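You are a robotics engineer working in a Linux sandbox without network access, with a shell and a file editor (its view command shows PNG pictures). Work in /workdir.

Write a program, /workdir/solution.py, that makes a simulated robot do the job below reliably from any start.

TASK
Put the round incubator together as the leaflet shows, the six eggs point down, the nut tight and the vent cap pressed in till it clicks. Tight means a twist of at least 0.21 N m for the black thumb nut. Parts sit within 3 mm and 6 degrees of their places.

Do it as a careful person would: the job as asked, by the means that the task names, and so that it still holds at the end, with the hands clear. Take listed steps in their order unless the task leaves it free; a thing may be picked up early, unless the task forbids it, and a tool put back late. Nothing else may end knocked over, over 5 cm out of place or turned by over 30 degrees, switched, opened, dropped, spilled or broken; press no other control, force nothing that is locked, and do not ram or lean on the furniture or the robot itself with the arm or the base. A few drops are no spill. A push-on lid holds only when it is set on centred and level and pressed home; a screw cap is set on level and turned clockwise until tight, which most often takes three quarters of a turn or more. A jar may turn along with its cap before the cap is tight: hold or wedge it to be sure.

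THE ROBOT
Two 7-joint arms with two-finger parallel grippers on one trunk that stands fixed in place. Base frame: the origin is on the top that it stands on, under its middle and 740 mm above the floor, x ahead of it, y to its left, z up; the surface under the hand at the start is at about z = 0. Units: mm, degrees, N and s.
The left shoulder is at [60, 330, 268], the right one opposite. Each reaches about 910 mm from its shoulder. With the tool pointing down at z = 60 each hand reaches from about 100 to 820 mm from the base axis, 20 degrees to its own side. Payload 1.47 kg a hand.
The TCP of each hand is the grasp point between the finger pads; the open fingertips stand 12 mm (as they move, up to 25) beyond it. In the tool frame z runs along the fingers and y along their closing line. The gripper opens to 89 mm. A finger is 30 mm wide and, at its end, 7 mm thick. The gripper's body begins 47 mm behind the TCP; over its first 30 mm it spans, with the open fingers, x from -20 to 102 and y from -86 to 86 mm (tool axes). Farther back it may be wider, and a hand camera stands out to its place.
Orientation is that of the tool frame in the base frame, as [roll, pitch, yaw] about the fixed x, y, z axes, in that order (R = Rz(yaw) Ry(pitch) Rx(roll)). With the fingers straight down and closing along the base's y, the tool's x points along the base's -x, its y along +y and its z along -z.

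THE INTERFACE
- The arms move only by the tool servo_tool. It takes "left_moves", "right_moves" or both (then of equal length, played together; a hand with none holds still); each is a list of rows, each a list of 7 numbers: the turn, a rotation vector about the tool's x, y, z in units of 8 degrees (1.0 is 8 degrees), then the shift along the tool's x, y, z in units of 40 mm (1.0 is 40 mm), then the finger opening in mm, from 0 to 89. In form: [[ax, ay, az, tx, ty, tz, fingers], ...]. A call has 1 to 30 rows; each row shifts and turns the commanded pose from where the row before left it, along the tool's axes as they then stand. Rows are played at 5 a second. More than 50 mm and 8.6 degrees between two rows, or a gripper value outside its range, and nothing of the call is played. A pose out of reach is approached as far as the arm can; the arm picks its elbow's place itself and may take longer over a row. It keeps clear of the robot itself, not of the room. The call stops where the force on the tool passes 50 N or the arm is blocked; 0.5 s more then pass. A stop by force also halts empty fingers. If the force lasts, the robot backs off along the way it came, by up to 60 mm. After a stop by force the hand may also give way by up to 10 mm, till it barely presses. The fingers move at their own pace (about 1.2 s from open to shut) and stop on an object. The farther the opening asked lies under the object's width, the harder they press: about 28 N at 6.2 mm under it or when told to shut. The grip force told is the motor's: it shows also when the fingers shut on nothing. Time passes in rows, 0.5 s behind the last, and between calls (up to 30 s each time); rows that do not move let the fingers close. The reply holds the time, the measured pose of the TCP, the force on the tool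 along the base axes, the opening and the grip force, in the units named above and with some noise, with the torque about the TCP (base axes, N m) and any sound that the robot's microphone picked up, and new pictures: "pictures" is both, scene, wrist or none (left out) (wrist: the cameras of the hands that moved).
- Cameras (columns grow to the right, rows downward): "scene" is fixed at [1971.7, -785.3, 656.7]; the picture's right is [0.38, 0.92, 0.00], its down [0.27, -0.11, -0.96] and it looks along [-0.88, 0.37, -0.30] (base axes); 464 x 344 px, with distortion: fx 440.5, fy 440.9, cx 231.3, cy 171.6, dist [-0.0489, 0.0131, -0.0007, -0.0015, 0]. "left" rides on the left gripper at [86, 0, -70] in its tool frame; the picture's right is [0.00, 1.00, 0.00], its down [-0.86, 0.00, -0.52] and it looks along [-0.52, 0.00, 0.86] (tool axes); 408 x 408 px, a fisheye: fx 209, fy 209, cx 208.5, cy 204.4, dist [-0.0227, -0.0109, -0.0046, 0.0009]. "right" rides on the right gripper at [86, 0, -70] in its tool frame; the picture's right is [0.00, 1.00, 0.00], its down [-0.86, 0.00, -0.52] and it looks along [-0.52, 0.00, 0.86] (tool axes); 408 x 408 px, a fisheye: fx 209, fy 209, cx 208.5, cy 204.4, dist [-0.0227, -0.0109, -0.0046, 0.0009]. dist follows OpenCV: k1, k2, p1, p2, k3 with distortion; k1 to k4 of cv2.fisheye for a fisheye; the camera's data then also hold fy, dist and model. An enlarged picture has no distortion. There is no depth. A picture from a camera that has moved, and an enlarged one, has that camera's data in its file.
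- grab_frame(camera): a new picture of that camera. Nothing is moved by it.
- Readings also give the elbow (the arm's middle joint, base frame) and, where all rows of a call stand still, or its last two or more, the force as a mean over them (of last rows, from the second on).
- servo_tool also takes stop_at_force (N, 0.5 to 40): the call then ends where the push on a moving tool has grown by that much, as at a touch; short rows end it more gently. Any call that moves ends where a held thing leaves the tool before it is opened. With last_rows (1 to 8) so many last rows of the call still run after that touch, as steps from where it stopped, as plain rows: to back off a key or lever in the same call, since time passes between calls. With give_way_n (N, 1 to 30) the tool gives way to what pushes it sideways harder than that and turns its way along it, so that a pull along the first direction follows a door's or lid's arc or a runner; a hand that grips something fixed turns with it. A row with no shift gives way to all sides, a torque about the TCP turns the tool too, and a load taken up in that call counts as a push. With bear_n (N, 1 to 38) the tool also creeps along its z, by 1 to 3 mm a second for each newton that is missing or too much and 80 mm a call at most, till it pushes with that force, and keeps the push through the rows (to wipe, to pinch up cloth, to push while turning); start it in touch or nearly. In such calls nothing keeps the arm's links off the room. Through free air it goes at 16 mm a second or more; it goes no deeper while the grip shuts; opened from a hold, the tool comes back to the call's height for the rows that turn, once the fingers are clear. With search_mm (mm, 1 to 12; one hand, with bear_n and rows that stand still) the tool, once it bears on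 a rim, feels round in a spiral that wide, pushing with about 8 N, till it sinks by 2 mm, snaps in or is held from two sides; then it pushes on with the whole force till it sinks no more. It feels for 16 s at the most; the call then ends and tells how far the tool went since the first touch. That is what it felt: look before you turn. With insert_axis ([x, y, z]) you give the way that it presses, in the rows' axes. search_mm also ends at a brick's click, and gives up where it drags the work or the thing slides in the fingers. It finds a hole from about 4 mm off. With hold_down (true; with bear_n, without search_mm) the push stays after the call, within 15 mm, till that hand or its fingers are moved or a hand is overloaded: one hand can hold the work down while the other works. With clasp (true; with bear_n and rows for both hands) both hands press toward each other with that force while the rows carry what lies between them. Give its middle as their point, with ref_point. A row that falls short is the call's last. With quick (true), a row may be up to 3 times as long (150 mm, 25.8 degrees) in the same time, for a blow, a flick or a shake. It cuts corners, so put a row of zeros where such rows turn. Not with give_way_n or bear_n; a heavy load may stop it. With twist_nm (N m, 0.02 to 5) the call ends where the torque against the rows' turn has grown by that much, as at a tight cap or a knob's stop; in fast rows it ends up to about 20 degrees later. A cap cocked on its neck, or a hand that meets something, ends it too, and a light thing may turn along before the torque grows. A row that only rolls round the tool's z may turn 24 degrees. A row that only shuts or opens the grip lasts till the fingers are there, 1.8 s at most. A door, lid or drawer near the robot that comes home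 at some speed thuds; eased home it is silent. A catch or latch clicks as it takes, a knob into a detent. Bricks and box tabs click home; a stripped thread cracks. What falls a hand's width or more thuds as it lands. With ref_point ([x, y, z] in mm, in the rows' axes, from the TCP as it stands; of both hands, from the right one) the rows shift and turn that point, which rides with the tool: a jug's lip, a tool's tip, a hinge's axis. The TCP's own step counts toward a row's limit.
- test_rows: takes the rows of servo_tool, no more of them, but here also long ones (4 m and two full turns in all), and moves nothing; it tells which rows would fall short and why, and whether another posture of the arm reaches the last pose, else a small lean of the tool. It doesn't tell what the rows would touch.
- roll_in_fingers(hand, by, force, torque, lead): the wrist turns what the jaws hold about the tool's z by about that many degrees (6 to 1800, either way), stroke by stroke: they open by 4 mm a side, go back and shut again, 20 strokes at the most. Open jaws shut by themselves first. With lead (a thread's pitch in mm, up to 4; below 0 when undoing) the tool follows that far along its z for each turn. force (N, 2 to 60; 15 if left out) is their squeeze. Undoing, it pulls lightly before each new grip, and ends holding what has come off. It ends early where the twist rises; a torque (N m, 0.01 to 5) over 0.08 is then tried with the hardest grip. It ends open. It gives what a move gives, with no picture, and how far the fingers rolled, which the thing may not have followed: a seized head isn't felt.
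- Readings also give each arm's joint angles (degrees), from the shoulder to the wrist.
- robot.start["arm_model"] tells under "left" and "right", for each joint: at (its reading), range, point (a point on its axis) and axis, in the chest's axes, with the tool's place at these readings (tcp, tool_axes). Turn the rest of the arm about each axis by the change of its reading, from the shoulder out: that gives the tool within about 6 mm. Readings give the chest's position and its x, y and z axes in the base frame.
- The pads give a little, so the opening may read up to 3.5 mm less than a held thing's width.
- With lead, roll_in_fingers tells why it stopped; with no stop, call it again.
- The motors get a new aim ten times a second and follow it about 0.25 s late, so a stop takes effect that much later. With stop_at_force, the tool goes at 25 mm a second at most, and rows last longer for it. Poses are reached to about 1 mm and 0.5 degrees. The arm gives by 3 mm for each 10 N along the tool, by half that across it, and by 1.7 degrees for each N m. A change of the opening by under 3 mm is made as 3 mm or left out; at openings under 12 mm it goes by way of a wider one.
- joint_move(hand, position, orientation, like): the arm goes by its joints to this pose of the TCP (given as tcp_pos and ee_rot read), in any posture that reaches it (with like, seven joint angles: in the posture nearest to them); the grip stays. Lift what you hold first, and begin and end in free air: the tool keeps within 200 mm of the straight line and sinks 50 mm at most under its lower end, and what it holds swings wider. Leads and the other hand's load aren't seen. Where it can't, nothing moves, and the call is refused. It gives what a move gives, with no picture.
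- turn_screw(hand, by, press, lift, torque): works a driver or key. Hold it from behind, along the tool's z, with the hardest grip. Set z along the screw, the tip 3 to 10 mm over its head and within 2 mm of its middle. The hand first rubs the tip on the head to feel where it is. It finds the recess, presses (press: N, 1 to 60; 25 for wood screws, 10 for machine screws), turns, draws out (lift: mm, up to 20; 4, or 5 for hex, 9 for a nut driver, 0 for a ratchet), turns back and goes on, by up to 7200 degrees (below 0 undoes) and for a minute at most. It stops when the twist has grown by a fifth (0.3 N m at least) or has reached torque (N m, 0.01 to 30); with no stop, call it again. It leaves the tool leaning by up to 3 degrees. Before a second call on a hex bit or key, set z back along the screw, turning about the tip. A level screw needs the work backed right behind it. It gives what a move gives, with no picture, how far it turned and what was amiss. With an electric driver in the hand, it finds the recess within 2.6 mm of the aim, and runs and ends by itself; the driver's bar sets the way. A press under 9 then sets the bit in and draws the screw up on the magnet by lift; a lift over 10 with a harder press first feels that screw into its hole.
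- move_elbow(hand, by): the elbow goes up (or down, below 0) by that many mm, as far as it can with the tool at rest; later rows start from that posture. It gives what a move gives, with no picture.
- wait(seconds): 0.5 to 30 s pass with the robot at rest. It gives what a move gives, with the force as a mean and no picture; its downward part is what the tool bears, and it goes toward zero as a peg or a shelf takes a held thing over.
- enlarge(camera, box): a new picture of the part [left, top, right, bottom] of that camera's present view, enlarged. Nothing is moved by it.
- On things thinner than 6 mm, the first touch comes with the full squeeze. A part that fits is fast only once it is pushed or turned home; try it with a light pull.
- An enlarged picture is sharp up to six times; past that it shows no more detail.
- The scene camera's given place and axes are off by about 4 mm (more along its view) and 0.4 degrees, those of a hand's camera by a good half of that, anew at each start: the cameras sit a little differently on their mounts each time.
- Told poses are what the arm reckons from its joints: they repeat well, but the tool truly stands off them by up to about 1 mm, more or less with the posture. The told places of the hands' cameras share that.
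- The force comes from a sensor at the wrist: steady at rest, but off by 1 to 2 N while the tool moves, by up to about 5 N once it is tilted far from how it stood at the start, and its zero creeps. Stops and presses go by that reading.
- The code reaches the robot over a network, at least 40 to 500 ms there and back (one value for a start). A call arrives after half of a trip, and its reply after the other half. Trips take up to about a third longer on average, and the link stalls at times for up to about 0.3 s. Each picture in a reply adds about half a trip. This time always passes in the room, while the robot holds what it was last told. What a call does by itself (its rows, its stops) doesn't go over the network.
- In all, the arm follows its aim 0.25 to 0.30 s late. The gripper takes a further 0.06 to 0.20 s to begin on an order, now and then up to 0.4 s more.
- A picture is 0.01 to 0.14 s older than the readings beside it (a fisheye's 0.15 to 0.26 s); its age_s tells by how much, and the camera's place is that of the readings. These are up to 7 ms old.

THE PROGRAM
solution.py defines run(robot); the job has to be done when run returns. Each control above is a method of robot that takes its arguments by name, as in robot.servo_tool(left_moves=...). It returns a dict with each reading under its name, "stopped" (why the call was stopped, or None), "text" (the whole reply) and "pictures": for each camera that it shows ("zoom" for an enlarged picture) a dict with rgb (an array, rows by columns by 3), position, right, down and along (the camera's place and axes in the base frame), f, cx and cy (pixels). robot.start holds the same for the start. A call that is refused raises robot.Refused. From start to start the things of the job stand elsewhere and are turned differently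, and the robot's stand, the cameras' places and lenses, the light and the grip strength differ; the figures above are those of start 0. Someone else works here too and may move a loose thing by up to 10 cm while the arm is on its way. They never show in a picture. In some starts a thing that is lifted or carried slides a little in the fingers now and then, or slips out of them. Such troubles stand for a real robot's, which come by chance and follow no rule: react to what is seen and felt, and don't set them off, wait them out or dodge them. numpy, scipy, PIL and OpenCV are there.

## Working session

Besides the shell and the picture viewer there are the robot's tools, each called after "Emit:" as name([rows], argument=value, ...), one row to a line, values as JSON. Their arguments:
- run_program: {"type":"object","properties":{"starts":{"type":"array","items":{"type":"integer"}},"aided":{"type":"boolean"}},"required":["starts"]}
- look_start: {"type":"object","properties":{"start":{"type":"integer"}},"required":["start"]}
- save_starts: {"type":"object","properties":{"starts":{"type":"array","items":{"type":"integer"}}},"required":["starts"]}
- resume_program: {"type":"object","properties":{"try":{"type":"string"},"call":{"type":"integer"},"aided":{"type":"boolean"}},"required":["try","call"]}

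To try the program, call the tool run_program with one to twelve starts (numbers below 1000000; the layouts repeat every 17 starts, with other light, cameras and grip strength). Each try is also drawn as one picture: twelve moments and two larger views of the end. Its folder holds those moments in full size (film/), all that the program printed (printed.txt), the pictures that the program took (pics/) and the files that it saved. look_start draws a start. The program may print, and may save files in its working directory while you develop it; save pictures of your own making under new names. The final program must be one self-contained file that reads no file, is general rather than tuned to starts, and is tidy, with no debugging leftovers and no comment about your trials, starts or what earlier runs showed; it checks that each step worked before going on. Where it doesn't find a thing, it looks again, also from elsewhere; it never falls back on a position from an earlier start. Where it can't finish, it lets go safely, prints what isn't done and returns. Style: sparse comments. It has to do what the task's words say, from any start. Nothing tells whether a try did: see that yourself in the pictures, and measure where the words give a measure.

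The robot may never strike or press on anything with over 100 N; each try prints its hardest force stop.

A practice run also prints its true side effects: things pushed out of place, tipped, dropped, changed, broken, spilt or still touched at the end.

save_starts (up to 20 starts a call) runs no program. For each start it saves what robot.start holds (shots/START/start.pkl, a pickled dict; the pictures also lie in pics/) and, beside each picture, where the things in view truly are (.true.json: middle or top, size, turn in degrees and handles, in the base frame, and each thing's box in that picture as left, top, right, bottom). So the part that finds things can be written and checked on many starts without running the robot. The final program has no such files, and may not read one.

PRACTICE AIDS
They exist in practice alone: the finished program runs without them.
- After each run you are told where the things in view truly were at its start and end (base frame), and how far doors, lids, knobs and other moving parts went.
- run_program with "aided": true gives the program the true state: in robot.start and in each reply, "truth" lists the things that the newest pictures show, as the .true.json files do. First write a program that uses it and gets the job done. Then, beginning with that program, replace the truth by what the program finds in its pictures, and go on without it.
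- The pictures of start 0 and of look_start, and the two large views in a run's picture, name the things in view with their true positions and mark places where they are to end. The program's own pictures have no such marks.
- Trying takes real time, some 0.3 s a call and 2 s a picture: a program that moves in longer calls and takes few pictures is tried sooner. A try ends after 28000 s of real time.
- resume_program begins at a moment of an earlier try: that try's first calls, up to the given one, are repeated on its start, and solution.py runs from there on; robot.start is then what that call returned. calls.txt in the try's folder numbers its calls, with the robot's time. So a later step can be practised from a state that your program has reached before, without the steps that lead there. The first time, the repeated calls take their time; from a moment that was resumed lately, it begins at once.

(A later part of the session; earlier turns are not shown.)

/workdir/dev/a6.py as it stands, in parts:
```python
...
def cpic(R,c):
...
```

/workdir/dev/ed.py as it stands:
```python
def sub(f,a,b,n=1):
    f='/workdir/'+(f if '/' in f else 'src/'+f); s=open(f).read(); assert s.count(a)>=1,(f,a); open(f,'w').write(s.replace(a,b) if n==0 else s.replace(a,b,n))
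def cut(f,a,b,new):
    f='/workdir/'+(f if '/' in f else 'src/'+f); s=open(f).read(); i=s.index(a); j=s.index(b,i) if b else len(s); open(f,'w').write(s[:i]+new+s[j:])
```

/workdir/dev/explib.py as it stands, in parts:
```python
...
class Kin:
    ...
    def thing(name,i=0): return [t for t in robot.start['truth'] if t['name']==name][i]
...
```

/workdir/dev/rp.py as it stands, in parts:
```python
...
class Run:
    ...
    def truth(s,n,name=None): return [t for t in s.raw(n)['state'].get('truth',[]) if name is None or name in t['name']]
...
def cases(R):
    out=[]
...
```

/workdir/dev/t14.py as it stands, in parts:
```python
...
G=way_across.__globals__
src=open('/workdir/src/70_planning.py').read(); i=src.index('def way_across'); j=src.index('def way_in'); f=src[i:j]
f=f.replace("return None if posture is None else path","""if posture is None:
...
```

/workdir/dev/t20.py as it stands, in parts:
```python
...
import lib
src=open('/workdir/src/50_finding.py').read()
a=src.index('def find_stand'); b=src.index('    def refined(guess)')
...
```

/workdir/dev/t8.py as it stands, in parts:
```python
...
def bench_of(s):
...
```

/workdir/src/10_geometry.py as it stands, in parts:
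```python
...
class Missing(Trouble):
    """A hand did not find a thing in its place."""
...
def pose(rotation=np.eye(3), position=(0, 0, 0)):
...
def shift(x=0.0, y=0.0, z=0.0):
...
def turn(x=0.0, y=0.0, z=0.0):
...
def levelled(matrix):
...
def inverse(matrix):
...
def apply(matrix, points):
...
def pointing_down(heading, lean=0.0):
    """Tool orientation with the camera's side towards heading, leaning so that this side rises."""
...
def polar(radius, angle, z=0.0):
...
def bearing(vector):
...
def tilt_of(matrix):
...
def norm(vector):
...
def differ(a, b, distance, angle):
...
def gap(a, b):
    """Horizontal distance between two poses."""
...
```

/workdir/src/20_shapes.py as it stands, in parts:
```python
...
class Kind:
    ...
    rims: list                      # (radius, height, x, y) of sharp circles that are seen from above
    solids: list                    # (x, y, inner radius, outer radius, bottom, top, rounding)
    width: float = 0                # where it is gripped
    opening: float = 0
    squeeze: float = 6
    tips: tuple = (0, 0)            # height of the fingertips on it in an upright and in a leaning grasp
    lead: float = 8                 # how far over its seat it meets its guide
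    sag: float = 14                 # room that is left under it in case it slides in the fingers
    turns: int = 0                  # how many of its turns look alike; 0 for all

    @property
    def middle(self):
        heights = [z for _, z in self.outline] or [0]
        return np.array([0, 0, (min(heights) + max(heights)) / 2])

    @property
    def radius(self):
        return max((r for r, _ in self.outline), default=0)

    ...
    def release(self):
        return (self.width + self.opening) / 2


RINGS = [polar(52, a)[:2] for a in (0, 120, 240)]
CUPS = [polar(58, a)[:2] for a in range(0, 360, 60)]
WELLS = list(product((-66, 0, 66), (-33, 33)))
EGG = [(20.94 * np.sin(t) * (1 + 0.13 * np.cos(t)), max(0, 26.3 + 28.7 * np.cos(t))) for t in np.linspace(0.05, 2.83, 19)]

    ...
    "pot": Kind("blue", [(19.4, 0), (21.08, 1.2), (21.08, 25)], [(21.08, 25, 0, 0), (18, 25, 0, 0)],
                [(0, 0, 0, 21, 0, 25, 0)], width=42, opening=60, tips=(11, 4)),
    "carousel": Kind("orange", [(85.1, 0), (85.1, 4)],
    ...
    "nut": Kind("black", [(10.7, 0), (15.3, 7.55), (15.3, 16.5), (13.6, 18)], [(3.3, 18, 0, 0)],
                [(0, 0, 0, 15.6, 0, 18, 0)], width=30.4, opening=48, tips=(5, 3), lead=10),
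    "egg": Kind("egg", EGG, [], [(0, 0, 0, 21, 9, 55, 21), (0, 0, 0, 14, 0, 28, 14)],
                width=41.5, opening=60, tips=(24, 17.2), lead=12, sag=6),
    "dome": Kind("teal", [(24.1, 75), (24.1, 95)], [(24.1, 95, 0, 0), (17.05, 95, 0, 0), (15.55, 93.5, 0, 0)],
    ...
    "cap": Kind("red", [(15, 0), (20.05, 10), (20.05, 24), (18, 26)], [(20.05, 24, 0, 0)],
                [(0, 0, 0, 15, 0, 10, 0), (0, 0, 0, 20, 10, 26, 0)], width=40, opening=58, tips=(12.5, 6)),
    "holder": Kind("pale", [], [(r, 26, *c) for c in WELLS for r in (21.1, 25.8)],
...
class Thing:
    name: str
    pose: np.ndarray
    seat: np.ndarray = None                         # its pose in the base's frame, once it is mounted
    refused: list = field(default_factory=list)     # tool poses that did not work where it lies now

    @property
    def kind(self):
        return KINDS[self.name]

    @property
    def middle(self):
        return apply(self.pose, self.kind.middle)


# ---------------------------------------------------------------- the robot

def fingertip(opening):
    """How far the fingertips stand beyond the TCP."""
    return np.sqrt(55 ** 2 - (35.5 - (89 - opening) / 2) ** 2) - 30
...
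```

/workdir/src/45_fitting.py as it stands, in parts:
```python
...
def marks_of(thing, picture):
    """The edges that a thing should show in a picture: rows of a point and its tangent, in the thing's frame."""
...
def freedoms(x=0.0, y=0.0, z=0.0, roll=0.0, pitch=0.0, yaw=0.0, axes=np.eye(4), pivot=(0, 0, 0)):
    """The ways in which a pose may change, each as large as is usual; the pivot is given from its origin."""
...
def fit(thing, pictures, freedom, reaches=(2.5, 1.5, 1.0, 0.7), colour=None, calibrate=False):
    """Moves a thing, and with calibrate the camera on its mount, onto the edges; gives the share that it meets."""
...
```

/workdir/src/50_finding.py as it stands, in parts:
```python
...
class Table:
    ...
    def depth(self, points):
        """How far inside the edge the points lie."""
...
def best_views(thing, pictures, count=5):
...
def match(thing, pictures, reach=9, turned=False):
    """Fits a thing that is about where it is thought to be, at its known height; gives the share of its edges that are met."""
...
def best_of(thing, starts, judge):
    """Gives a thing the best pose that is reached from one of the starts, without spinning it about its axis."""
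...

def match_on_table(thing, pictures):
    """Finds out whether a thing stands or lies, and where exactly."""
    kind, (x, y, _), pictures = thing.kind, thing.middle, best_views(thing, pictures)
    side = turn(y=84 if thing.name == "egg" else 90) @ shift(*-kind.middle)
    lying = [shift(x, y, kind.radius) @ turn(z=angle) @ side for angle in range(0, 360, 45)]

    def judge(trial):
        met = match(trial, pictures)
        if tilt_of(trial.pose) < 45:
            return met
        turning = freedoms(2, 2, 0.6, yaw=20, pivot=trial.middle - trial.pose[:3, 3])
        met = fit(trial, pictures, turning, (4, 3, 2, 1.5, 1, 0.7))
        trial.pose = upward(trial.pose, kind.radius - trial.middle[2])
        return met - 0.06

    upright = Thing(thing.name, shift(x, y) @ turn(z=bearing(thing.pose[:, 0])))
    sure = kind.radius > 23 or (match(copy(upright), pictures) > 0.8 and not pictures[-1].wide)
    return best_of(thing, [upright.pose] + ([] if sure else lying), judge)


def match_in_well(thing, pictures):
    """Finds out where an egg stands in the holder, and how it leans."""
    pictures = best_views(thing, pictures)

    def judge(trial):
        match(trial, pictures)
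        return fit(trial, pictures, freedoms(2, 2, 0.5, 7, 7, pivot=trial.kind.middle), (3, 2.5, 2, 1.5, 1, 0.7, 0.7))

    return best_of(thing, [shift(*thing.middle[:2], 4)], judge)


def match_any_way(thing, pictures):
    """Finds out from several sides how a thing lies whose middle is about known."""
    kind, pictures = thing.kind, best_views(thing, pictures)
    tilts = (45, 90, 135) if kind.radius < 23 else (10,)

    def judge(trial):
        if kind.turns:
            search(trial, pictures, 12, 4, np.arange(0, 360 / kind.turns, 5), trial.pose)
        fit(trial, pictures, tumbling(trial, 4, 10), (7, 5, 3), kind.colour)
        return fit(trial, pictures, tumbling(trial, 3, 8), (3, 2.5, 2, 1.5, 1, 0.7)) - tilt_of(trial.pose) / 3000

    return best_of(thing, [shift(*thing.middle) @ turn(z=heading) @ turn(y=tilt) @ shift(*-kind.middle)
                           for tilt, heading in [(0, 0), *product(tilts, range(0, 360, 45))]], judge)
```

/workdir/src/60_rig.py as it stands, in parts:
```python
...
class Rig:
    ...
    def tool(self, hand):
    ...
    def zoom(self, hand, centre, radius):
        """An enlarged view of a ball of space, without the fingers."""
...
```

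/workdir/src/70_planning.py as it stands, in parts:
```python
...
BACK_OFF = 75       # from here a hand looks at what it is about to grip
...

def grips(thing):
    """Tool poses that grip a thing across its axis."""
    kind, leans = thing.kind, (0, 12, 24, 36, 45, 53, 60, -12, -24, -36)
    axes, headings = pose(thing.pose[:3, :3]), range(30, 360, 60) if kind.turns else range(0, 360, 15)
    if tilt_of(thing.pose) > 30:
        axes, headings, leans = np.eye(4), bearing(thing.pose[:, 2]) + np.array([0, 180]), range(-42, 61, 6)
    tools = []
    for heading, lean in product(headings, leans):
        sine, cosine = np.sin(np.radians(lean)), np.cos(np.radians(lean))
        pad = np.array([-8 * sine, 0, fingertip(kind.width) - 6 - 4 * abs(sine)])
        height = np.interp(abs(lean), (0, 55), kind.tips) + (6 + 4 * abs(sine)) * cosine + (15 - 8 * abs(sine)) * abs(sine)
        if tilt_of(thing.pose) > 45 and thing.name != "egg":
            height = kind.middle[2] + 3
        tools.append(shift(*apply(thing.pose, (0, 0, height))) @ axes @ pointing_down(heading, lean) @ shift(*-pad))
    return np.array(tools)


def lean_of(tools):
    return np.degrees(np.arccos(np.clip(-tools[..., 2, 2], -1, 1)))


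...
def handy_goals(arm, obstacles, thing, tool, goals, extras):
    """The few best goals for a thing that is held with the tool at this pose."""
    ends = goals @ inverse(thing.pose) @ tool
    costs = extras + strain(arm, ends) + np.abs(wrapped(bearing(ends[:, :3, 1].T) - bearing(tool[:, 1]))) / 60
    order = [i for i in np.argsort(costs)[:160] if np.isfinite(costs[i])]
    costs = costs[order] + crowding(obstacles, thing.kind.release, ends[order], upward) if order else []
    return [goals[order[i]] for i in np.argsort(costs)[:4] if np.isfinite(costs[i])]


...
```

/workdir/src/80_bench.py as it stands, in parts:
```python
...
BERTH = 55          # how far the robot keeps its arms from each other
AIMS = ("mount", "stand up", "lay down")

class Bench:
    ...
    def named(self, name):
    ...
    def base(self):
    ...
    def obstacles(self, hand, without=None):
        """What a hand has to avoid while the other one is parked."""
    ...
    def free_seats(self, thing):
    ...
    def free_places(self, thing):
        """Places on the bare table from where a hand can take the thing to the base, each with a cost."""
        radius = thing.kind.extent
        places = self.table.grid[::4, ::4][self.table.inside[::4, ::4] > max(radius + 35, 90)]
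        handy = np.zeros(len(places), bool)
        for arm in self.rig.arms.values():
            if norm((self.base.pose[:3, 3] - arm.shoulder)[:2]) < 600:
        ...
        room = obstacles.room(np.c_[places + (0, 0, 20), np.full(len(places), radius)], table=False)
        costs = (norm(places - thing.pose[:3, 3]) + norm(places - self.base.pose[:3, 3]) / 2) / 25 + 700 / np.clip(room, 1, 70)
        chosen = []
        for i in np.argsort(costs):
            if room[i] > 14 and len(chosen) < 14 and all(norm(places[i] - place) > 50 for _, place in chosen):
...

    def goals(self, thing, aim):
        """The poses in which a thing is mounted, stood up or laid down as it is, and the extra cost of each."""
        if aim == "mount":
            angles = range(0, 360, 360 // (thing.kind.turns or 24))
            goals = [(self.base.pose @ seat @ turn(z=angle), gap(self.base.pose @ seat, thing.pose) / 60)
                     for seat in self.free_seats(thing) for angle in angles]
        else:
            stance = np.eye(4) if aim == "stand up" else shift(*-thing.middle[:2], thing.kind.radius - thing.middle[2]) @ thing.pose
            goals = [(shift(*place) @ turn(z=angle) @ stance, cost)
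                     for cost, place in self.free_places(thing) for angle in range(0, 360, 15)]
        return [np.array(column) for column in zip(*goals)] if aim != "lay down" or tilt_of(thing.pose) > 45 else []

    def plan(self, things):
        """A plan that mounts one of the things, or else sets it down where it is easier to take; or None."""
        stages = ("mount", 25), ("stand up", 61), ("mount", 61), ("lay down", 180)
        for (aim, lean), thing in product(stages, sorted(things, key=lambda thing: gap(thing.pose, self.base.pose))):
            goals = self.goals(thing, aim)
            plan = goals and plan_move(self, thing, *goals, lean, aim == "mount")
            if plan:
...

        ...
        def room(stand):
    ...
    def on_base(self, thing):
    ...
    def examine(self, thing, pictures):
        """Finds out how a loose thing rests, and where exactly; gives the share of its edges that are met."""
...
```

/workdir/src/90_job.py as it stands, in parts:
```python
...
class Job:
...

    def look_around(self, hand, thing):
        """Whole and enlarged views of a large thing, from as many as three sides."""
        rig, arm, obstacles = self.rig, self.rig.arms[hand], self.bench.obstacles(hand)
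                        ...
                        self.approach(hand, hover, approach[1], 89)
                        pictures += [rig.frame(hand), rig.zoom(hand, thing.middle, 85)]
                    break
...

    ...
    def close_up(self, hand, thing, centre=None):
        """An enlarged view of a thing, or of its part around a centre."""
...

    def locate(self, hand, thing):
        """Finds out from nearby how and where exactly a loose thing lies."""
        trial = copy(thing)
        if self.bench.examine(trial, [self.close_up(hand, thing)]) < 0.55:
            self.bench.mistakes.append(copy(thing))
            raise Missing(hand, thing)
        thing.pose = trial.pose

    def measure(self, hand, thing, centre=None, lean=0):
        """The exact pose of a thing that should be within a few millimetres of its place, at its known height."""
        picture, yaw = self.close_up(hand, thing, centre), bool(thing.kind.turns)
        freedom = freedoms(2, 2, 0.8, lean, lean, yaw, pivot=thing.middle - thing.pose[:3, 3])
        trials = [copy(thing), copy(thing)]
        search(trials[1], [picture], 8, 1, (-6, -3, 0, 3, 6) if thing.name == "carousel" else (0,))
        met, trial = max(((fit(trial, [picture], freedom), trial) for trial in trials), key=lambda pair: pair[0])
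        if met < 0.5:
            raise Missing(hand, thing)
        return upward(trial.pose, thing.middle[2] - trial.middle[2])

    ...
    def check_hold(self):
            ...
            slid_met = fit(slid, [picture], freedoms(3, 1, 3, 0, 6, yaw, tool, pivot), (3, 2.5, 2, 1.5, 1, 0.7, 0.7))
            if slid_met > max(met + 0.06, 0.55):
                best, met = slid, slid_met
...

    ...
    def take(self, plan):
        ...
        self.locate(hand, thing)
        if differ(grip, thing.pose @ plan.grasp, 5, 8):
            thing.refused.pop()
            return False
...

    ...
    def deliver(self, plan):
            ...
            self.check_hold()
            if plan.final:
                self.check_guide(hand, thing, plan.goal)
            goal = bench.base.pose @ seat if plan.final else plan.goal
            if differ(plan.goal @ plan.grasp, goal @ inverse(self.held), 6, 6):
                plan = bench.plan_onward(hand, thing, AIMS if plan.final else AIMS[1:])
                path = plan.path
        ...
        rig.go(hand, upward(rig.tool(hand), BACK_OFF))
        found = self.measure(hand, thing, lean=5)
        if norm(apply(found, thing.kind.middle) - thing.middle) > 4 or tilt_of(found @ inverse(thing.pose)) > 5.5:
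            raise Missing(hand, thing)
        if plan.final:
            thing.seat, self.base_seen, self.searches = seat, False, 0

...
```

```bash
cd /workdir; python - <<'E'
import sys; sys.path.insert(0,'dev')
from ed import *
# shapes
sub('20_shapes.py','''    refused: list = field(default_factory=list)     # tool poses that did not work where it lies now
''','''    refused: list = field(default_factory=list)     # tool poses that did not work where it lies now
    studied: np.ndarray = None                      # its pose when it was last looked at from several sides
''')
sub('20_shapes.py','''        return apply(self.pose, self.kind.middle)
''','''        return apply(self.pose, self.kind.middle)

    @property
    def stance(self):
        tilt = tilt_of(self.pose)
        return "upright" if tilt < 30 else "lying" if tilt < 150 else "upside down"
''')
sub('20_shapes.py','''        return (self.width + self.opening) / 2
''','''        return (self.width + self.opening) / 2

    def resting(self, turned, x=0.0, y=0.0):
        """The pose in which it rests on the table, turned as given and with its middle over a place."""
        height = self.radius if 45 < tilt_of(turned) < 135 else self.middle[2]
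        return pose(turned[:3, :3], (x, y, height)) @ shift(*-self.middle)
''')
# finding
cut('50_finding.py','def match_on_table','def match_in_well','''def match_resting(thing, pictures):
    """Fits a thing on the table that rests about as it is thought to."""
    met = match(thing, pictures)
    if thing.stance == "lying":
        rolling = freedoms(2, 2, 0.6, 0, 6, 20, turn(z=bearing(thing.pose[:, 2])), thing.middle - thing.pose[:3, 3])
        met = fit(thing, pictures, rolling, (4, 3, 2, 1.5, 1, 0.7, 0.7))
        thing.pose = thing.kind.resting(thing.pose, *thing.middle[:2])
    return met


def match_on_table(thing, pictures):
    """Finds out whether a thing stands, lies or is upside down, and where exactly."""
    kind, place, pictures = thing.kind, thing.middle[:2], best_views(thing, pictures)
    starts, close = [kind.resting(levelled(thing.pose), *place)], not pictures[-1].wide
    if kind.radius < 23 and not (close and match(Thing(thing.name, starts[0]), pictures) > 0.8):
        starts += [kind.resting(turn(z=angle) @ turn(y=90), *place) for angle in range(0, 360, 45)]
        starts += [kind.resting(turn(x=180), *place)] * close
    return best_of(thing, starts, lambda trial: match_resting(trial, pictures) - 0.07 * (trial.stance != "upright"))


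''')
sub('50_finding.py','''    tilts = (45, 90, 135) if kind.radius < 23 else (10,)
''','''    tilts = (45, 90, 135, 170) if kind.radius < 23 else (10,)
''')
# planning
cut('70_planning.py','def grips(thing):','def lean_of','''def grips(thing):
    """Tool poses that grip a thing across its axis."""
    kind, frame, leans = thing.kind, thing.pose, (0, 12, 24, 36, 45, 53, 60, -12, -24, -36)
    if thing.stance == "upside down":
        frame = frame @ shift(*2 * kind.middle) @ turn(x=180)
    axes, headings = pose(frame[:3, :3]), range(30, 360, 60) if kind.turns else range(0, 360, 15)
    if thing.stance == "lying":
        axes, headings, leans = np.eye(4), bearing(frame[:, 2]) + np.array([0, 180]), range(-42, 61, 6)
    tools = []
    for heading, lean in product(headings, leans):
        sine, cosine = np.sin(np.radians(lean)), np.cos(np.radians(lean))
        pad = np.array([-8 * sine, 0, fingertip(kind.width) - 6 - 4 * abs(sine)])
        height = np.interp(abs(lean), (0, 55), kind.tips) + (6 + 4 * abs(sine)) * cosine + (15 - 8 * abs(sine)) * abs(sine)
        if thing.stance == "lying" and thing.name != "egg":
            height = kind.middle[2] + 3
        tools.append(shift(*apply(frame, (0, 0, height))) @ axes @ pointing_down(heading, lean) @ shift(*-pad))
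    return np.array(tools)


''')
sub('70_planning.py','''    order = [i for i in np.argsort(costs)[:160]''','''    costs[(lean_of(ends) > 70) | (np.abs(ends[:, 2, 1] - tool[2, 1]) > 0.2 + abs(tool[2, 1]))] = np.inf
    order = [i for i in np.argsort(costs)[:160]''')
# bench
sub('80_bench.py','AIMS = ("mount", "stand up", "lay down")','AIMS = ("mount", "stand up", "tip over", "set down")')
cut('80_bench.py','    def goals','        for (aim, lean), thing','''    def goals(self, thing, aim):
        """The poses in which a thing is mounted, stood up, tipped on its side or set down as it is, and their costs."""
        if aim == "mount":
            angles = range(0, 360, 360 // (thing.kind.turns or 24))
            goals = [(self.base.pose @ seat @ turn(z=angle), gap(self.base.pose @ seat, thing.pose) / 60)
                     for seat in self.free_seats(thing) for angle in angles]
        else:
            ways = {"stand up": [np.eye(4)],
                    "tip over": [turn(y=90) @ turn(z=spin) for spin in range(0, 360, 15)] * (thing.stance == "upside down"),
                    "set down": [thing.pose] * (thing.stance != "upright")}[aim]
            stances = [turn(z=angle) @ thing.kind.resting(way) for way in ways for angle in range(0, 360, 15)]
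            goals = [(shift(*place) @ stance, cost) for cost, place in self.free_places(thing) for stance in stances]
        return [np.array(column) for column in zip(*goals)]

    def plan(self, things):
        """A plan that mounts one of the things, or else sets it down so that it is easier to take; or None."""
        stages = ("mount", 25), ("stand up", 61), ("mount", 61), ("tip over", 145), ("set down", 180)
''')
# job
cut('90_job.py','    def locate','    def measure','''    def locate(self, hand, thing):
        """Finds out from nearby how and where exactly a loose thing lies; from several sides, unless it is upright."""
        trial, pictures = copy(thing), [self.close_up(hand, thing)]
        if thing.studied is None or differ(thing.studied, thing.pose, 8, 20) or self.bench.on_base(thing):
            met = self.bench.examine(trial, pictures)
            if met > 0.35 and trial.stance != "upright" and not self.bench.on_base(trial):
                met = self.bench.examine(trial, pictures + self.look_around(hand, trial, 50)[1::2])
                thing.studied = trial.pose
        else:
            met = match_resting(trial, pictures)
        if met < 0.5:
            thing.studied = None
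            self.bench.mistakes.append(copy(thing))
            raise Missing(hand, thing)
        thing.pose = trial.pose

''')
sub('90_job.py','''    def look_around(self, hand, thing):
        """Whole and enlarged views of a large thing, from as many as three sides."""''','''    def look_around(self, hand, thing, radius=85):
        """Whole and enlarged views of a thing in turns, from as many as three sides."""''')
sub('90_job.py','rig.zoom(hand, thing.middle, 85)','rig.zoom(hand, thing.middle, radius)')
sub('90_job.py','''        if differ(grip, thing.pose @ plan.grasp, 5, 8):
''','''        if differ(rig.tool(hand) @ shift(z=BACK_OFF), thing.pose @ plan.grasp, 6.5, 9):
''')
sub('90_job.py','''            if slid_met > max(met + 0.06, 0.55):''','''            if slid_met > max(met + min(0.06 + norm(slid.middle - best.middle) / 40, 0.3), 0.55):''')
sub('90_job.py','''        found = self.measure(hand, thing, lean=5)
        if norm(apply(found, thing.kind.middle) - thing.middle) > 4 or tilt_of(found @ inverse(thing.pose)) > 5.5:
            raise Missing(hand, thing)
        if plan.final:
            thing.seat,''','''        if plan.final:
            found = self.measure(hand, thing, lean=5)
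            if norm(apply(found, thing.kind.middle) - thing.middle) > 4 or tilt_of(found) > 5.5:
                raise Missing(hand, thing)
            thing.seat,''')
E
cd dev; cat > t24.py <<'E'
from a6 import *
import time
for d in sys.argv[1:]:
  R=Run(d)
  for c in cases(R):
    if 'locate' not in c['why'] or c['name']!='egg': continue
    n=c['n']; p,t=cpic(R,c)
    T=min([x for x in R.truth(n,'hatching egg') if x['name']=='hatching egg'],key=lambda x:norm(x['centre']-t.middle))
    if T['tilt']<30 or T['centre'][2]>40: continue
    t0=time.time(); m=match_on_table(t,[p])
    print(d,n,T['centre'],T['tilt'],T['yaw'],'->',round(m,2),t.middle.round(1),round(tilt_of(t.pose)),round(bearing(t.pose[:,2])),'view',round(np.degrees(np.arccos(abs(t.pose[:3,2]@(t.middle-p.told[:3,3]))/norm(t.middle-p.told[:3,3])))),round(time.time()-t0,1))
E
python t24.py 048_start12 048_start1 041_start12 031_start12
```

```text
048_start12 349 [301.0, 267.0, 21.0] 84 97.0 -> 0.88 [301.8 266.6  21.1] 90 -175 view 57 0.4
048_start12 374 [379.0, 230.0, 21.0] 99 73.0 -> 0.87 [379.8 229.1  21.1] 104 172 view 50 0.4
048_start12 383 [379.0, 230.0, 21.0] 99 73.0 -> 0.87 [377.3 230.9  21.1] 106 176 view 64 0.4
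048_start12 391 [379.0, 230.0, 21.0] 99 73.0 -> 0.84 [376.5 231.2  21.1] 97 173 view 45 0.4
048_start12 399 [379.0, 230.0, 21.0] 99 73.0 -> 0.86 [376.9 231.3  21.1] 98 173 view 35 0.4
048_start12 406 [379.0, 230.0, 21.0] 99 73.0 -> 0.9 [379.6 229.   21.1] 101 172 view 29 0.4
048_start12 414 [379.0, 230.0, 21.0] 99 73.0 -> 0.86 [379.8 228.9  21.1] 103 172 view 50 0.4
048_start12 423 [379.0, 230.0, 21.0] 99 73.0 -> 0.87 [377.3 230.6  21.1] 105 176 view 64 0.4
048_start12 426 [379.0, 230.0, 21.0] 99 73.0 -> 0.85 [376.1 231.   21.1] 97 173 view 40 0.4
048_start12 434 [379.0, 230.0, 21.0] 99 73.0 -> 0.86 [376.7 231.1  21.1] 97 173 view 45 0.4
048_start12 442 [379.0, 230.0, 21.0] 99 73.0 -> 0.87 [376.8 231.1  21.1] 98 173 view 35 0.4
048_start12 451 [379.0, 230.0, 21.0] 99 73.0 -> 0.85 [375.5 230.6  21.1] 97 174 view 40 0.4
048_start12 460 [379.0, 230.0, 21.0] 99 73.0 -> 0.78 [378.4 229.4  21.1] 94 173 view 59 0.4
048_start12 469 [379.0, 230.0, 21.0] 99 73.0 -> 0.86 [377.3 230.1  21.1] 105 173 view 48 0.4
048_start12 477 [379.0, 230.0, 21.0] 99 73.0 -> 0.86 [376.4 230.9  21.1] 97 173 view 45 0.4
048_start12 486 [379.0, 230.0, 21.0] 99 73.0 -> 0.9 [380.  229.2  21.1] 99 172 view 21 0.4
048_start12 489 [379.0, 230.0, 21.0] 99 73.0 -> 0.9 [378.9 229.6  21.1] 98 172 view 13 0.4
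048_start12 507 [361.0, 223.0, 27.0] 180 93.0 -> 0.89 [360.9 222.2  27.5] 180 -90 view 28 0.4
048_start12 520 [361.0, 223.0, 27.0] 180 93.0 -> 0.9 [359.  223.6  27.5] 180 -90 view 28 0.4
048_start12 533 [361.0, 223.0, 27.0] 180 93.0 -> 0.91 [361.  221.9  27.5] 180 -90 view 27 0.4
048_start12 595 [378.0, 221.0, 27.0] 180 138.0 -> 0.89 [378.4 220.4  27.5] 180 -90 view 28 0.4
048_start12 608 [378.0, 221.0, 27.0] 180 138.0 -> 0.9 [376.1 221.7  27.5] 180 -90 view 28 0.4
048_start12 621 [378.0, 221.0, 27.0] 180 138.0 -> 0.9 [378.8 220.4  27.5] 180 -90 view 26 0.4
048_start1 292 [649.0, -46.0, 20.0] 84 -57.0 -> 0.86 [649.  -47.2  21.1] 80 53 view 55 0.4
048_start1 405 [649.0, -46.0, 20.0] 84 -57.0 -> 0.85 [649.  -47.2  21.1] 80 53 view 57 0.4
048_start1 423 [640.0, -59.0, 21.0] 84 -89.0 -> 0.89 [639.6 -59.6  21.1] 81 23 view 53 0.4
048_start1 441 [620.0, -79.0, 21.0] 84 -88.0 -> 0.87 [620.1 -79.9  21.1] 81 23 view 53 0.4
048_start1 459 [600.0, -98.0, 21.0] 84 -89.0 -> 0.88 [600.  -99.2  21.1] 81 23 view 53 0.4
048_start1 477 [579.0, -119.0, 21.0] 84 -88.0 -> 0.88 [ 579.1 -119.7   21.1] 83 24 view 31 0.4
041_start12 372 [301.0, 267.0, 21.0] 84 97.0 -> 0.86 [301.3 266.2  21.1] 92 -175 view 55 0.4
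041_start12 381 [301.0, 267.0, 21.0] 84 97.0 -> 0.83 [299.3 267.4  21.1] 94 -175 view 58 0.4
041_start12 389 [301.0, 267.0, 21.0] 84 97.0 -> 0.79 [298.6 268.4  21.1] 80 -175 view 52 0.4
041_start12 398 [301.0, 267.0, 21.0] 84 97.0 -> 0.85 [301.5 266.2  21.1] 94 -177 view 62 0.4
041_start12 406 [301.0, 267.0, 21.0] 84 97.0 -> 0.85 [301.8 266.4  21.1] 87 -176 view 36 0.4
041_start12 414 [301.0, 267.0, 21.0] 84 97.0 -> 0.88 [301.8 266.3  21.1] 87 -175 view 35 0.4
041_start12 417 [301.0, 267.0, 21.0] 84 97.0 -> 0.87 [301.4 266.4  21.1] 91 -175 view 56 0.4
041_start12 426 [301.0, 267.0, 21.0] 84 97.0 -> 0.85 [299.  267.6  21.1] 93 -175 view 59 0.4
041_start12 434 [301.0, 267.0, 21.0] 84 97.0 -> 0.77 [298.5 268.2  21.1] 80 -175 view 53 0.4
041_start12 443 [301.0, 267.0, 21.0] 84 97.0 -> 0.86 [301.7 266.2  21.1] 94 -177 view 63 0.4
041_start12 451 [301.0, 267.0, 21.0] 84 97.0 -> 0.84 [302.4 266.5  21.1] 87 -176 view 31 0.4
041_start12 454 [301.0, 267.0, 21.0] 84 97.0 -> 0.86 [301.6 266.4  21.1] 91 -175 view 55 0.4
041_start12 463 [301.0, 267.0, 21.0] 84 97.0 -> 0.84 [299.3 267.3  21.1] 94 -175 view 58 0.4
041_start12 472 [301.0, 267.0, 21.0] 84 97.0 -> 0.84 [301.9 266.2  21.1] 87 -177 view 36 0.3
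041_start12 475 [301.0, 267.0, 21.0] 84 97.0 -> 0.86 [301.6 266.2  21.1] 92 -175 view 55 0.4
041_start12 483 [301.0, 267.0, 21.0] 84 97.0 -> 0.86 [301.5 266.1  21.1] 94 -177 view 61 0.5
041_start12 491 [301.0, 267.0, 21.0] 84 97.0 -> 0.88 [301.2 266.5  21.1] 94 -173 view 62 0.5
041_start12 499 [301.0, 267.0, 21.0] 84 97.0 -> 0.87 [301.6 266.4  21.1] 87 -175 view 35 0.4
041_start12 502 [301.0, 267.0, 21.0] 84 97.0 -> 0.86 [301.5 266.5  21.1] 92 -175 view 55 0.4
041_start12 511 [301.0, 267.0, 21.0] 84 97.0 -> 0.83 [299.1 267.5  21.1] 95 -175 view 57 0.5
```

```bash
cd /workdir; python - <<'E'
import sys; sys.path.insert(0,'dev')
from ed import *
sub('20_shapes.py','''    studied: np.ndarray = None                      # its pose when it was last looked at from several sides
''','')
sub('20_shapes.py','''    turns: int = 0                  # how many of its turns look alike; 0 for all
''','''    turns: int = 0                  # how many of its turns look alike; 0 for all
    lies: tuple = ()                # the tilts at which it can lie on its side
''')
sub('20_shapes.py','width=42, opening=60, tips=(11, 4))','width=42, opening=60, tips=(11, 4), lies=(90,))')
sub('20_shapes.py','tips=(5, 3), lead=10)','tips=(5, 3), lead=10, lies=(90,))')
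sub('20_shapes.py','lead=12, sag=6)','lead=12, sag=6, lies=(84, 99))')
sub('20_shapes.py','opening=58, tips=(12.5, 6))','opening=58, tips=(12.5, 6), lies=(90,))')
cut('50_finding.py','def match_resting','def match_in_well','''def match_on_table(thing, pictures):
    """Finds out whether a thing stands, lies or is upside down, and where exactly."""
    kind, place, pictures = thing.kind, thing.middle[:2], best_views(thing, pictures)

    def judge(trial):
        met = match(trial, pictures)
        if trial.stance == "lying":
            rolling = freedoms(2, 2, 0.6, 0, 1.5, 20, turn(z=bearing(trial.pose[:, 2])), trial.middle - trial.pose[:3, 3])
            met = fit(trial, pictures, rolling, (4, 3, 2, 1.5, 1, 0.7, 0.7))
            trial.pose = kind.resting(trial.pose, *trial.middle[:2])
        return met - 0.07 * (trial.stance != "upright") - 0.04 * (len(marks_of(trial, pictures[-1])) <= 64)

    starts, close = [kind.resting(levelled(thing.pose), *place)], not pictures[-1].wide
    if kind.lies and not (close and match(Thing(thing.name, starts[0]), pictures) > 0.8):
        starts += [kind.resting(turn(z=angle) @ turn(y=tilt), *place) for angle in range(0, 360, 45) for tilt in kind.lies]
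        starts += [kind.resting(turn(x=180), *place)] * close
    return best_of(thing, starts, judge)


''')
sub('50_finding.py','(45, 90, 135, 170) if kind.radius < 23 else','(45, 90, 135, 170) if kind.lies else')
cut('90_job.py','    def locate','    def measure','''    def locate(self, hand, thing):
        """Finds out from nearby how and where exactly a loose thing lies."""
        trial = copy(thing)
        if self.bench.examine(trial, [self.close_up(hand, thing)]) < 0.5:
            self.bench.mistakes.append(copy(thing))
            raise Missing(hand, thing)
        thing.pose = trial.pose

''')
sub('90_job.py','''    def look_around(self, hand, thing, radius=85):
        """Whole and enlarged views of a thing in turns, from as many as three sides."""''','''    def look_around(self, hand, thing):
        """Whole and enlarged views of a large thing, from as many as three sides."""''')
sub('90_job.py','rig.zoom(hand, thing.middle, radius)','rig.zoom(hand, thing.middle, 85)')
sub('90_job.py','''        if differ(rig.tool(hand) @ shift(z=BACK_OFF), thing.pose @ plan.grasp, 6.5, 9):
''','''        if differ(grip, thing.pose @ plan.grasp, 5, 8):
''')
sub('80_bench.py','''        costs = (norm(places - thing.pose[:3, 3]) + norm(places - self.base.pose[:3, 3]) / 2) / 25 + 700 / np.clip(room, 1, 70)
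''','''        costs = (norm(places - thing.pose[:3, 3]) + norm(places - self.base.pose[:3, 3]) / 2) / 25 + 700 / np.clip(room, 1, 70)
        costs -= (thing.stance != "upright") * np.minimum(room, 130) / 8
''')
E
cd dev; python t24.py 048_start12 048_start1 041_start12 | awk '{print $6, $(NF-4), $9}' | tr '\n' ';'; echo
cat > t25.py <<'E'
from t8 import *
rng=np.random.default_rng(int(sys.argv[1]))
for s in map(int,sys.argv[2:]):
    b=bench_of(s); base=b.base
    for name,tilt in (('egg',84),('egg',180),('pot',90),('pot',180),('nut',90),('nut',180),('cap',90),('cap',180)):
        t=b.named(name)[0]; old=t.pose
        for _ in range(999):
            xy=base.pose[:2,3]+polar(rng.uniform(130,300),rng.uniform(0,360))[:2]
            if b.table.depth(xy)>40 and b.obstacles('left',t).room(np.array([[*xy,20,25]]),table=False)[0]>12: break
        t.pose=t.kind.resting(turn(z=rng.uniform(0,360))@turn(y=tilt),*xy)
        line=f'{s} {name} {tilt} {xy.round()}: '; t0=time.time()
        for n in range(6):
            p=b.plan([t])
            if not p: line+='FAIL'; break
            line+=f"{p.hand[0]}{np.sign((t.pose@p.grasp)[2,0])*lean_of(t.pose@p.grasp):.0f}>{tilt_of(p.goal):.0f}{'!' if p.final else ''} "
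            if p.final: break
            t.pose=p.goal
        t.pose=old
        print(line,round(time.time()-t0),flush=True)
E
(python t25.py 1 0 2 3 > /tmp/o1 & python t25.py 2 12 14 16 > /tmp/o2; wait); paste /tmp/o1 /tmp/o2 | column -t -s$'\t'
```

```text
84 86 0.8;99 102 0.78;99 101 0.77;99 98 0.82;99 99 0.83;99 100 0.86;99 102 0.78;99 101 0.78;99 98 0.83;99 98 0.83;99 99 0.83;99 98 0.82;99 96 0.76;99 102 0.77;99 98 0.83;99 99 0.86;99 99 0.86;180 180 0.85;180 180 0.86;180 180 0.87;180 180 0.85;180 180 0.86;180 180 0.86;84 81 0.83;84 81 0.82;84 82 0.84;84 82 0.84;84 82 0.84;84 83 0.84;84 87 0.78;84 97 0.74;84 81 0.77;84 97 0.79;84 86 0.83;84 86 0.85;84 87 0.8;84 87 0.76;84 81 0.76;84 97 0.8;84 86 0.83;84 87 0.79;84 87 0.75;84 86 0.81;84 87 0.79;84 97 0.78;84 97 0.79;84 86 0.84;84 87 0.79;84 97 0.75;bash: column: command not found
```

```bash
cd /workdir; cat /tmp/o1 /tmp/o2 | cut -c1-220 | head -120; wc -l src/*.py; ls dev runs | head -150
```

```text
0 egg 84 [192. 101.]: l36>0!  3
0 egg 180 [314. 149.]: l-36>90 l48>0 l0>0!  4
0 pot 90 [295.  42.]: r0>90 l0>90 l0>90 l0>90 l0>90 l0>90  5
0 pot 180 [ 313. -150.]: r-36>90 r12>90 r12>90 r12>90 r12>90 r12>90  6
0 nut 90 [ 564. -236.]: r36>0!  1
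0 nut 180 [ 513. -192.]: r-0>180 r-0>180 r-0>180 r-0>180 r-0>180 r-0>180  16
0 cap 90 [ 486. -186.]: r36>0!  1
0 cap 180 [ 508. -159.]: r-36>90 r30>0!  8
2 egg 84 [426. 312.]: l60>0!  1
2 egg 180 [652. 283.]: l53>90 l-30>0 l0>0!  2
2 pot 90 [487. 287.]: l-0>90 l-0>90 l-0>90 l-0>90 l-0>90 l-0>90  2
2 pot 180 [ 414. -126.]: r-36>90 l0>90 l0>90 l0>90 l0>90 l0>90  4
2 nut 90 [ 450. -147.]: r30>0!  1
2 nut 180 [ 617. -106.]: l24>180 l24>180 l24>180 l24>180 l24>180 l24>180  13
2 cap 90 [493. 344.]: l30>0!  1
2 cap 180 [629. 167.]: l53>90 l30>0!  3
3 egg 84 [542. 168.]: l24>0!  1
3 egg 180 [356. 298.]: l-36>90 l-30>0 l0>0!  2
3 pot 90 [560. 222.]: l0>90 l0>90 l0>90 l0>90 l0>90 l0>90  2
3 pot 180 [624. 238.]: l53>90 l0>90 l0>90 l0>90 l0>90 l0>90  4
3 nut 90 [522. -97.]: l36>0!  1
3 nut 180 [518. 321.]: l0>180 l0>180 l0>180 l0>180 l0>180 l0>180  10
3 cap 90 [365. 333.]: l30>0!  2
3 cap 180 [482. 244.]: l53>90 l30>0!  2
12 egg 84 [632. 100.]: l60>0!  1
12 egg 180 [289. 200.]: l-36>90 l-30>0 l0>0!  3
12 pot 90 [597. 136.]: l-0>90 l0>90 l0>90 l0>90 l0>90 l0>90  4
12 pot 180 [ 630. -131.]: l53>90 l0>90 l0>90 l0>90 l0>90 l0>90  3
12 nut 90 [526. 259.]: l-30>0!  2
12 nut 180 [263. 188.]: l-12>180 l-0>180 l-0>180 l-0>180 l-0>180 l-0>180  11
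12 cap 90 [547. 190.]: l30>0!  1
12 cap 180 [697. 104.]: l53>90 r36>0!  3
14 egg 84 [367. 132.]: l-24>0 l0>0!  2
14 egg 180 [ 584. -158.]: r-36>90 l-30>0 l0>0!  4
14 pot 90 [469.  73.]: l60>90 l0>90 l-0>90 l-0>90 l-0>90 l-0>90  4
14 pot 180 [ 535. -154.]: r-36>90 l0>90 l0>90 l0>90 l0>90 l0>90  5
14 nut 90 [425. 103.]: l42>0!  1
14 nut 180 [632. 119.]: l0>180 l0>180 l0>180 l0>180 l0>180 l0>180  12
14 cap 90 [443. 228.]: r36>0!  2
14 cap 180 [531.  78.]: l53>90 l30>0!  3
16 egg 84 [ 182. -106.]: r60>0!  1
16 egg 180 [ 168. -153.]: r-36>90 l-30>0 l0>0!  4
16 pot 90 [ 176. -161.]: r-12>90 r0>90 r0>90 r0>90 r0>90 r0>90  6
16 pot 180 [ 193. -123.]: r-36>90 l0>90 l-6>90 l-6>90 l-6>90 l-6>90  5
16 nut 90 [122. -96.]: r-6>90 r-30>0!  3
16 nut 180 [ 100. -177.]: r-24>180 r0>180 r0>180 r0>180 r0>180 r0>180  14
16 cap 90 [ 181. -101.]: r-30>0!  2
16 cap 180 [ 324. -348.]: r-36>90 r30>0!  3
   130 src/10_geometry.py
   217 src/20_shapes.py
    77 src/30_world.py
   164 src/40_pictures.py
   152 src/45_fitting.py
   220 src/50_finding.py
   117 src/60_rig.py
   230 src/70_planning.py
   217 src/80_bench.py
   493 src/90_job.py
  2017 total
dev:
a1.py
a2.py
a3.py
a4.py
a5.py
a6.py
a7.py
b1.py
b2.py
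b3.py
b4.py
b5.py
b6.py
build.sh
c1.py
data.py
dbg.py
e1.py
e10.py
e11.py
e12.py
e13.py
e14.py
e15.py
e16.py
e17.py
e18.py
e2.py
e3.py
e4.py
e5.py
e6.py
e7.py
e8.py
e9.py
ed.py
explib.py
f1.py
f2.py
g1.py
h1.py
h2.py
h3.py
h4.py
lib.py
m1.py
m2.py
m3.py
m4.py
m5.py
meas.py
mont.py
near.pkl
pics.py
rp.py
t1.py
t10.py
t11.py
t12.py
t13.py
t14.py
t15.py
t16.py
t17.py
t18.py
t19.py
t2.py
t20.py
t21.py
t22.py
t23.py
t24.py
t25.py
t3.py
t4.py
t5.py
t6.py
t7.py
t8.py
t9.py
x.py

runs:
002_start1
003_start12
004_start12
005_start12
006_start4
007_start4
008_start4
009_start4
010_start4
011_start4
012_start4
013_start1
013_start11
013_start6
015_start0
015_start1
015_start10
015_start11
015_start12
015_start2
015_start3
015_start5
015_start6
015_start7
015_start8
015_start9
016_start13
016_start14
016_start15
016_start16
016_start4
017_start4
017_start8
018_start8
019_start8
020_start0
020_start12
020_start2
020_start3
020_start4
020_start8
021_start2
022_start2
023_start0
023_start5
023_start7
023_start9
024_start5
025_start0
026_start0
027_start7
028_start7
029_start0
029_start2
029_start7
029_start9
030_start7
031_start10
031_start11
031_start12
031_start13
031_start14
031_start15
031_start16
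031_start3
031_start4
```

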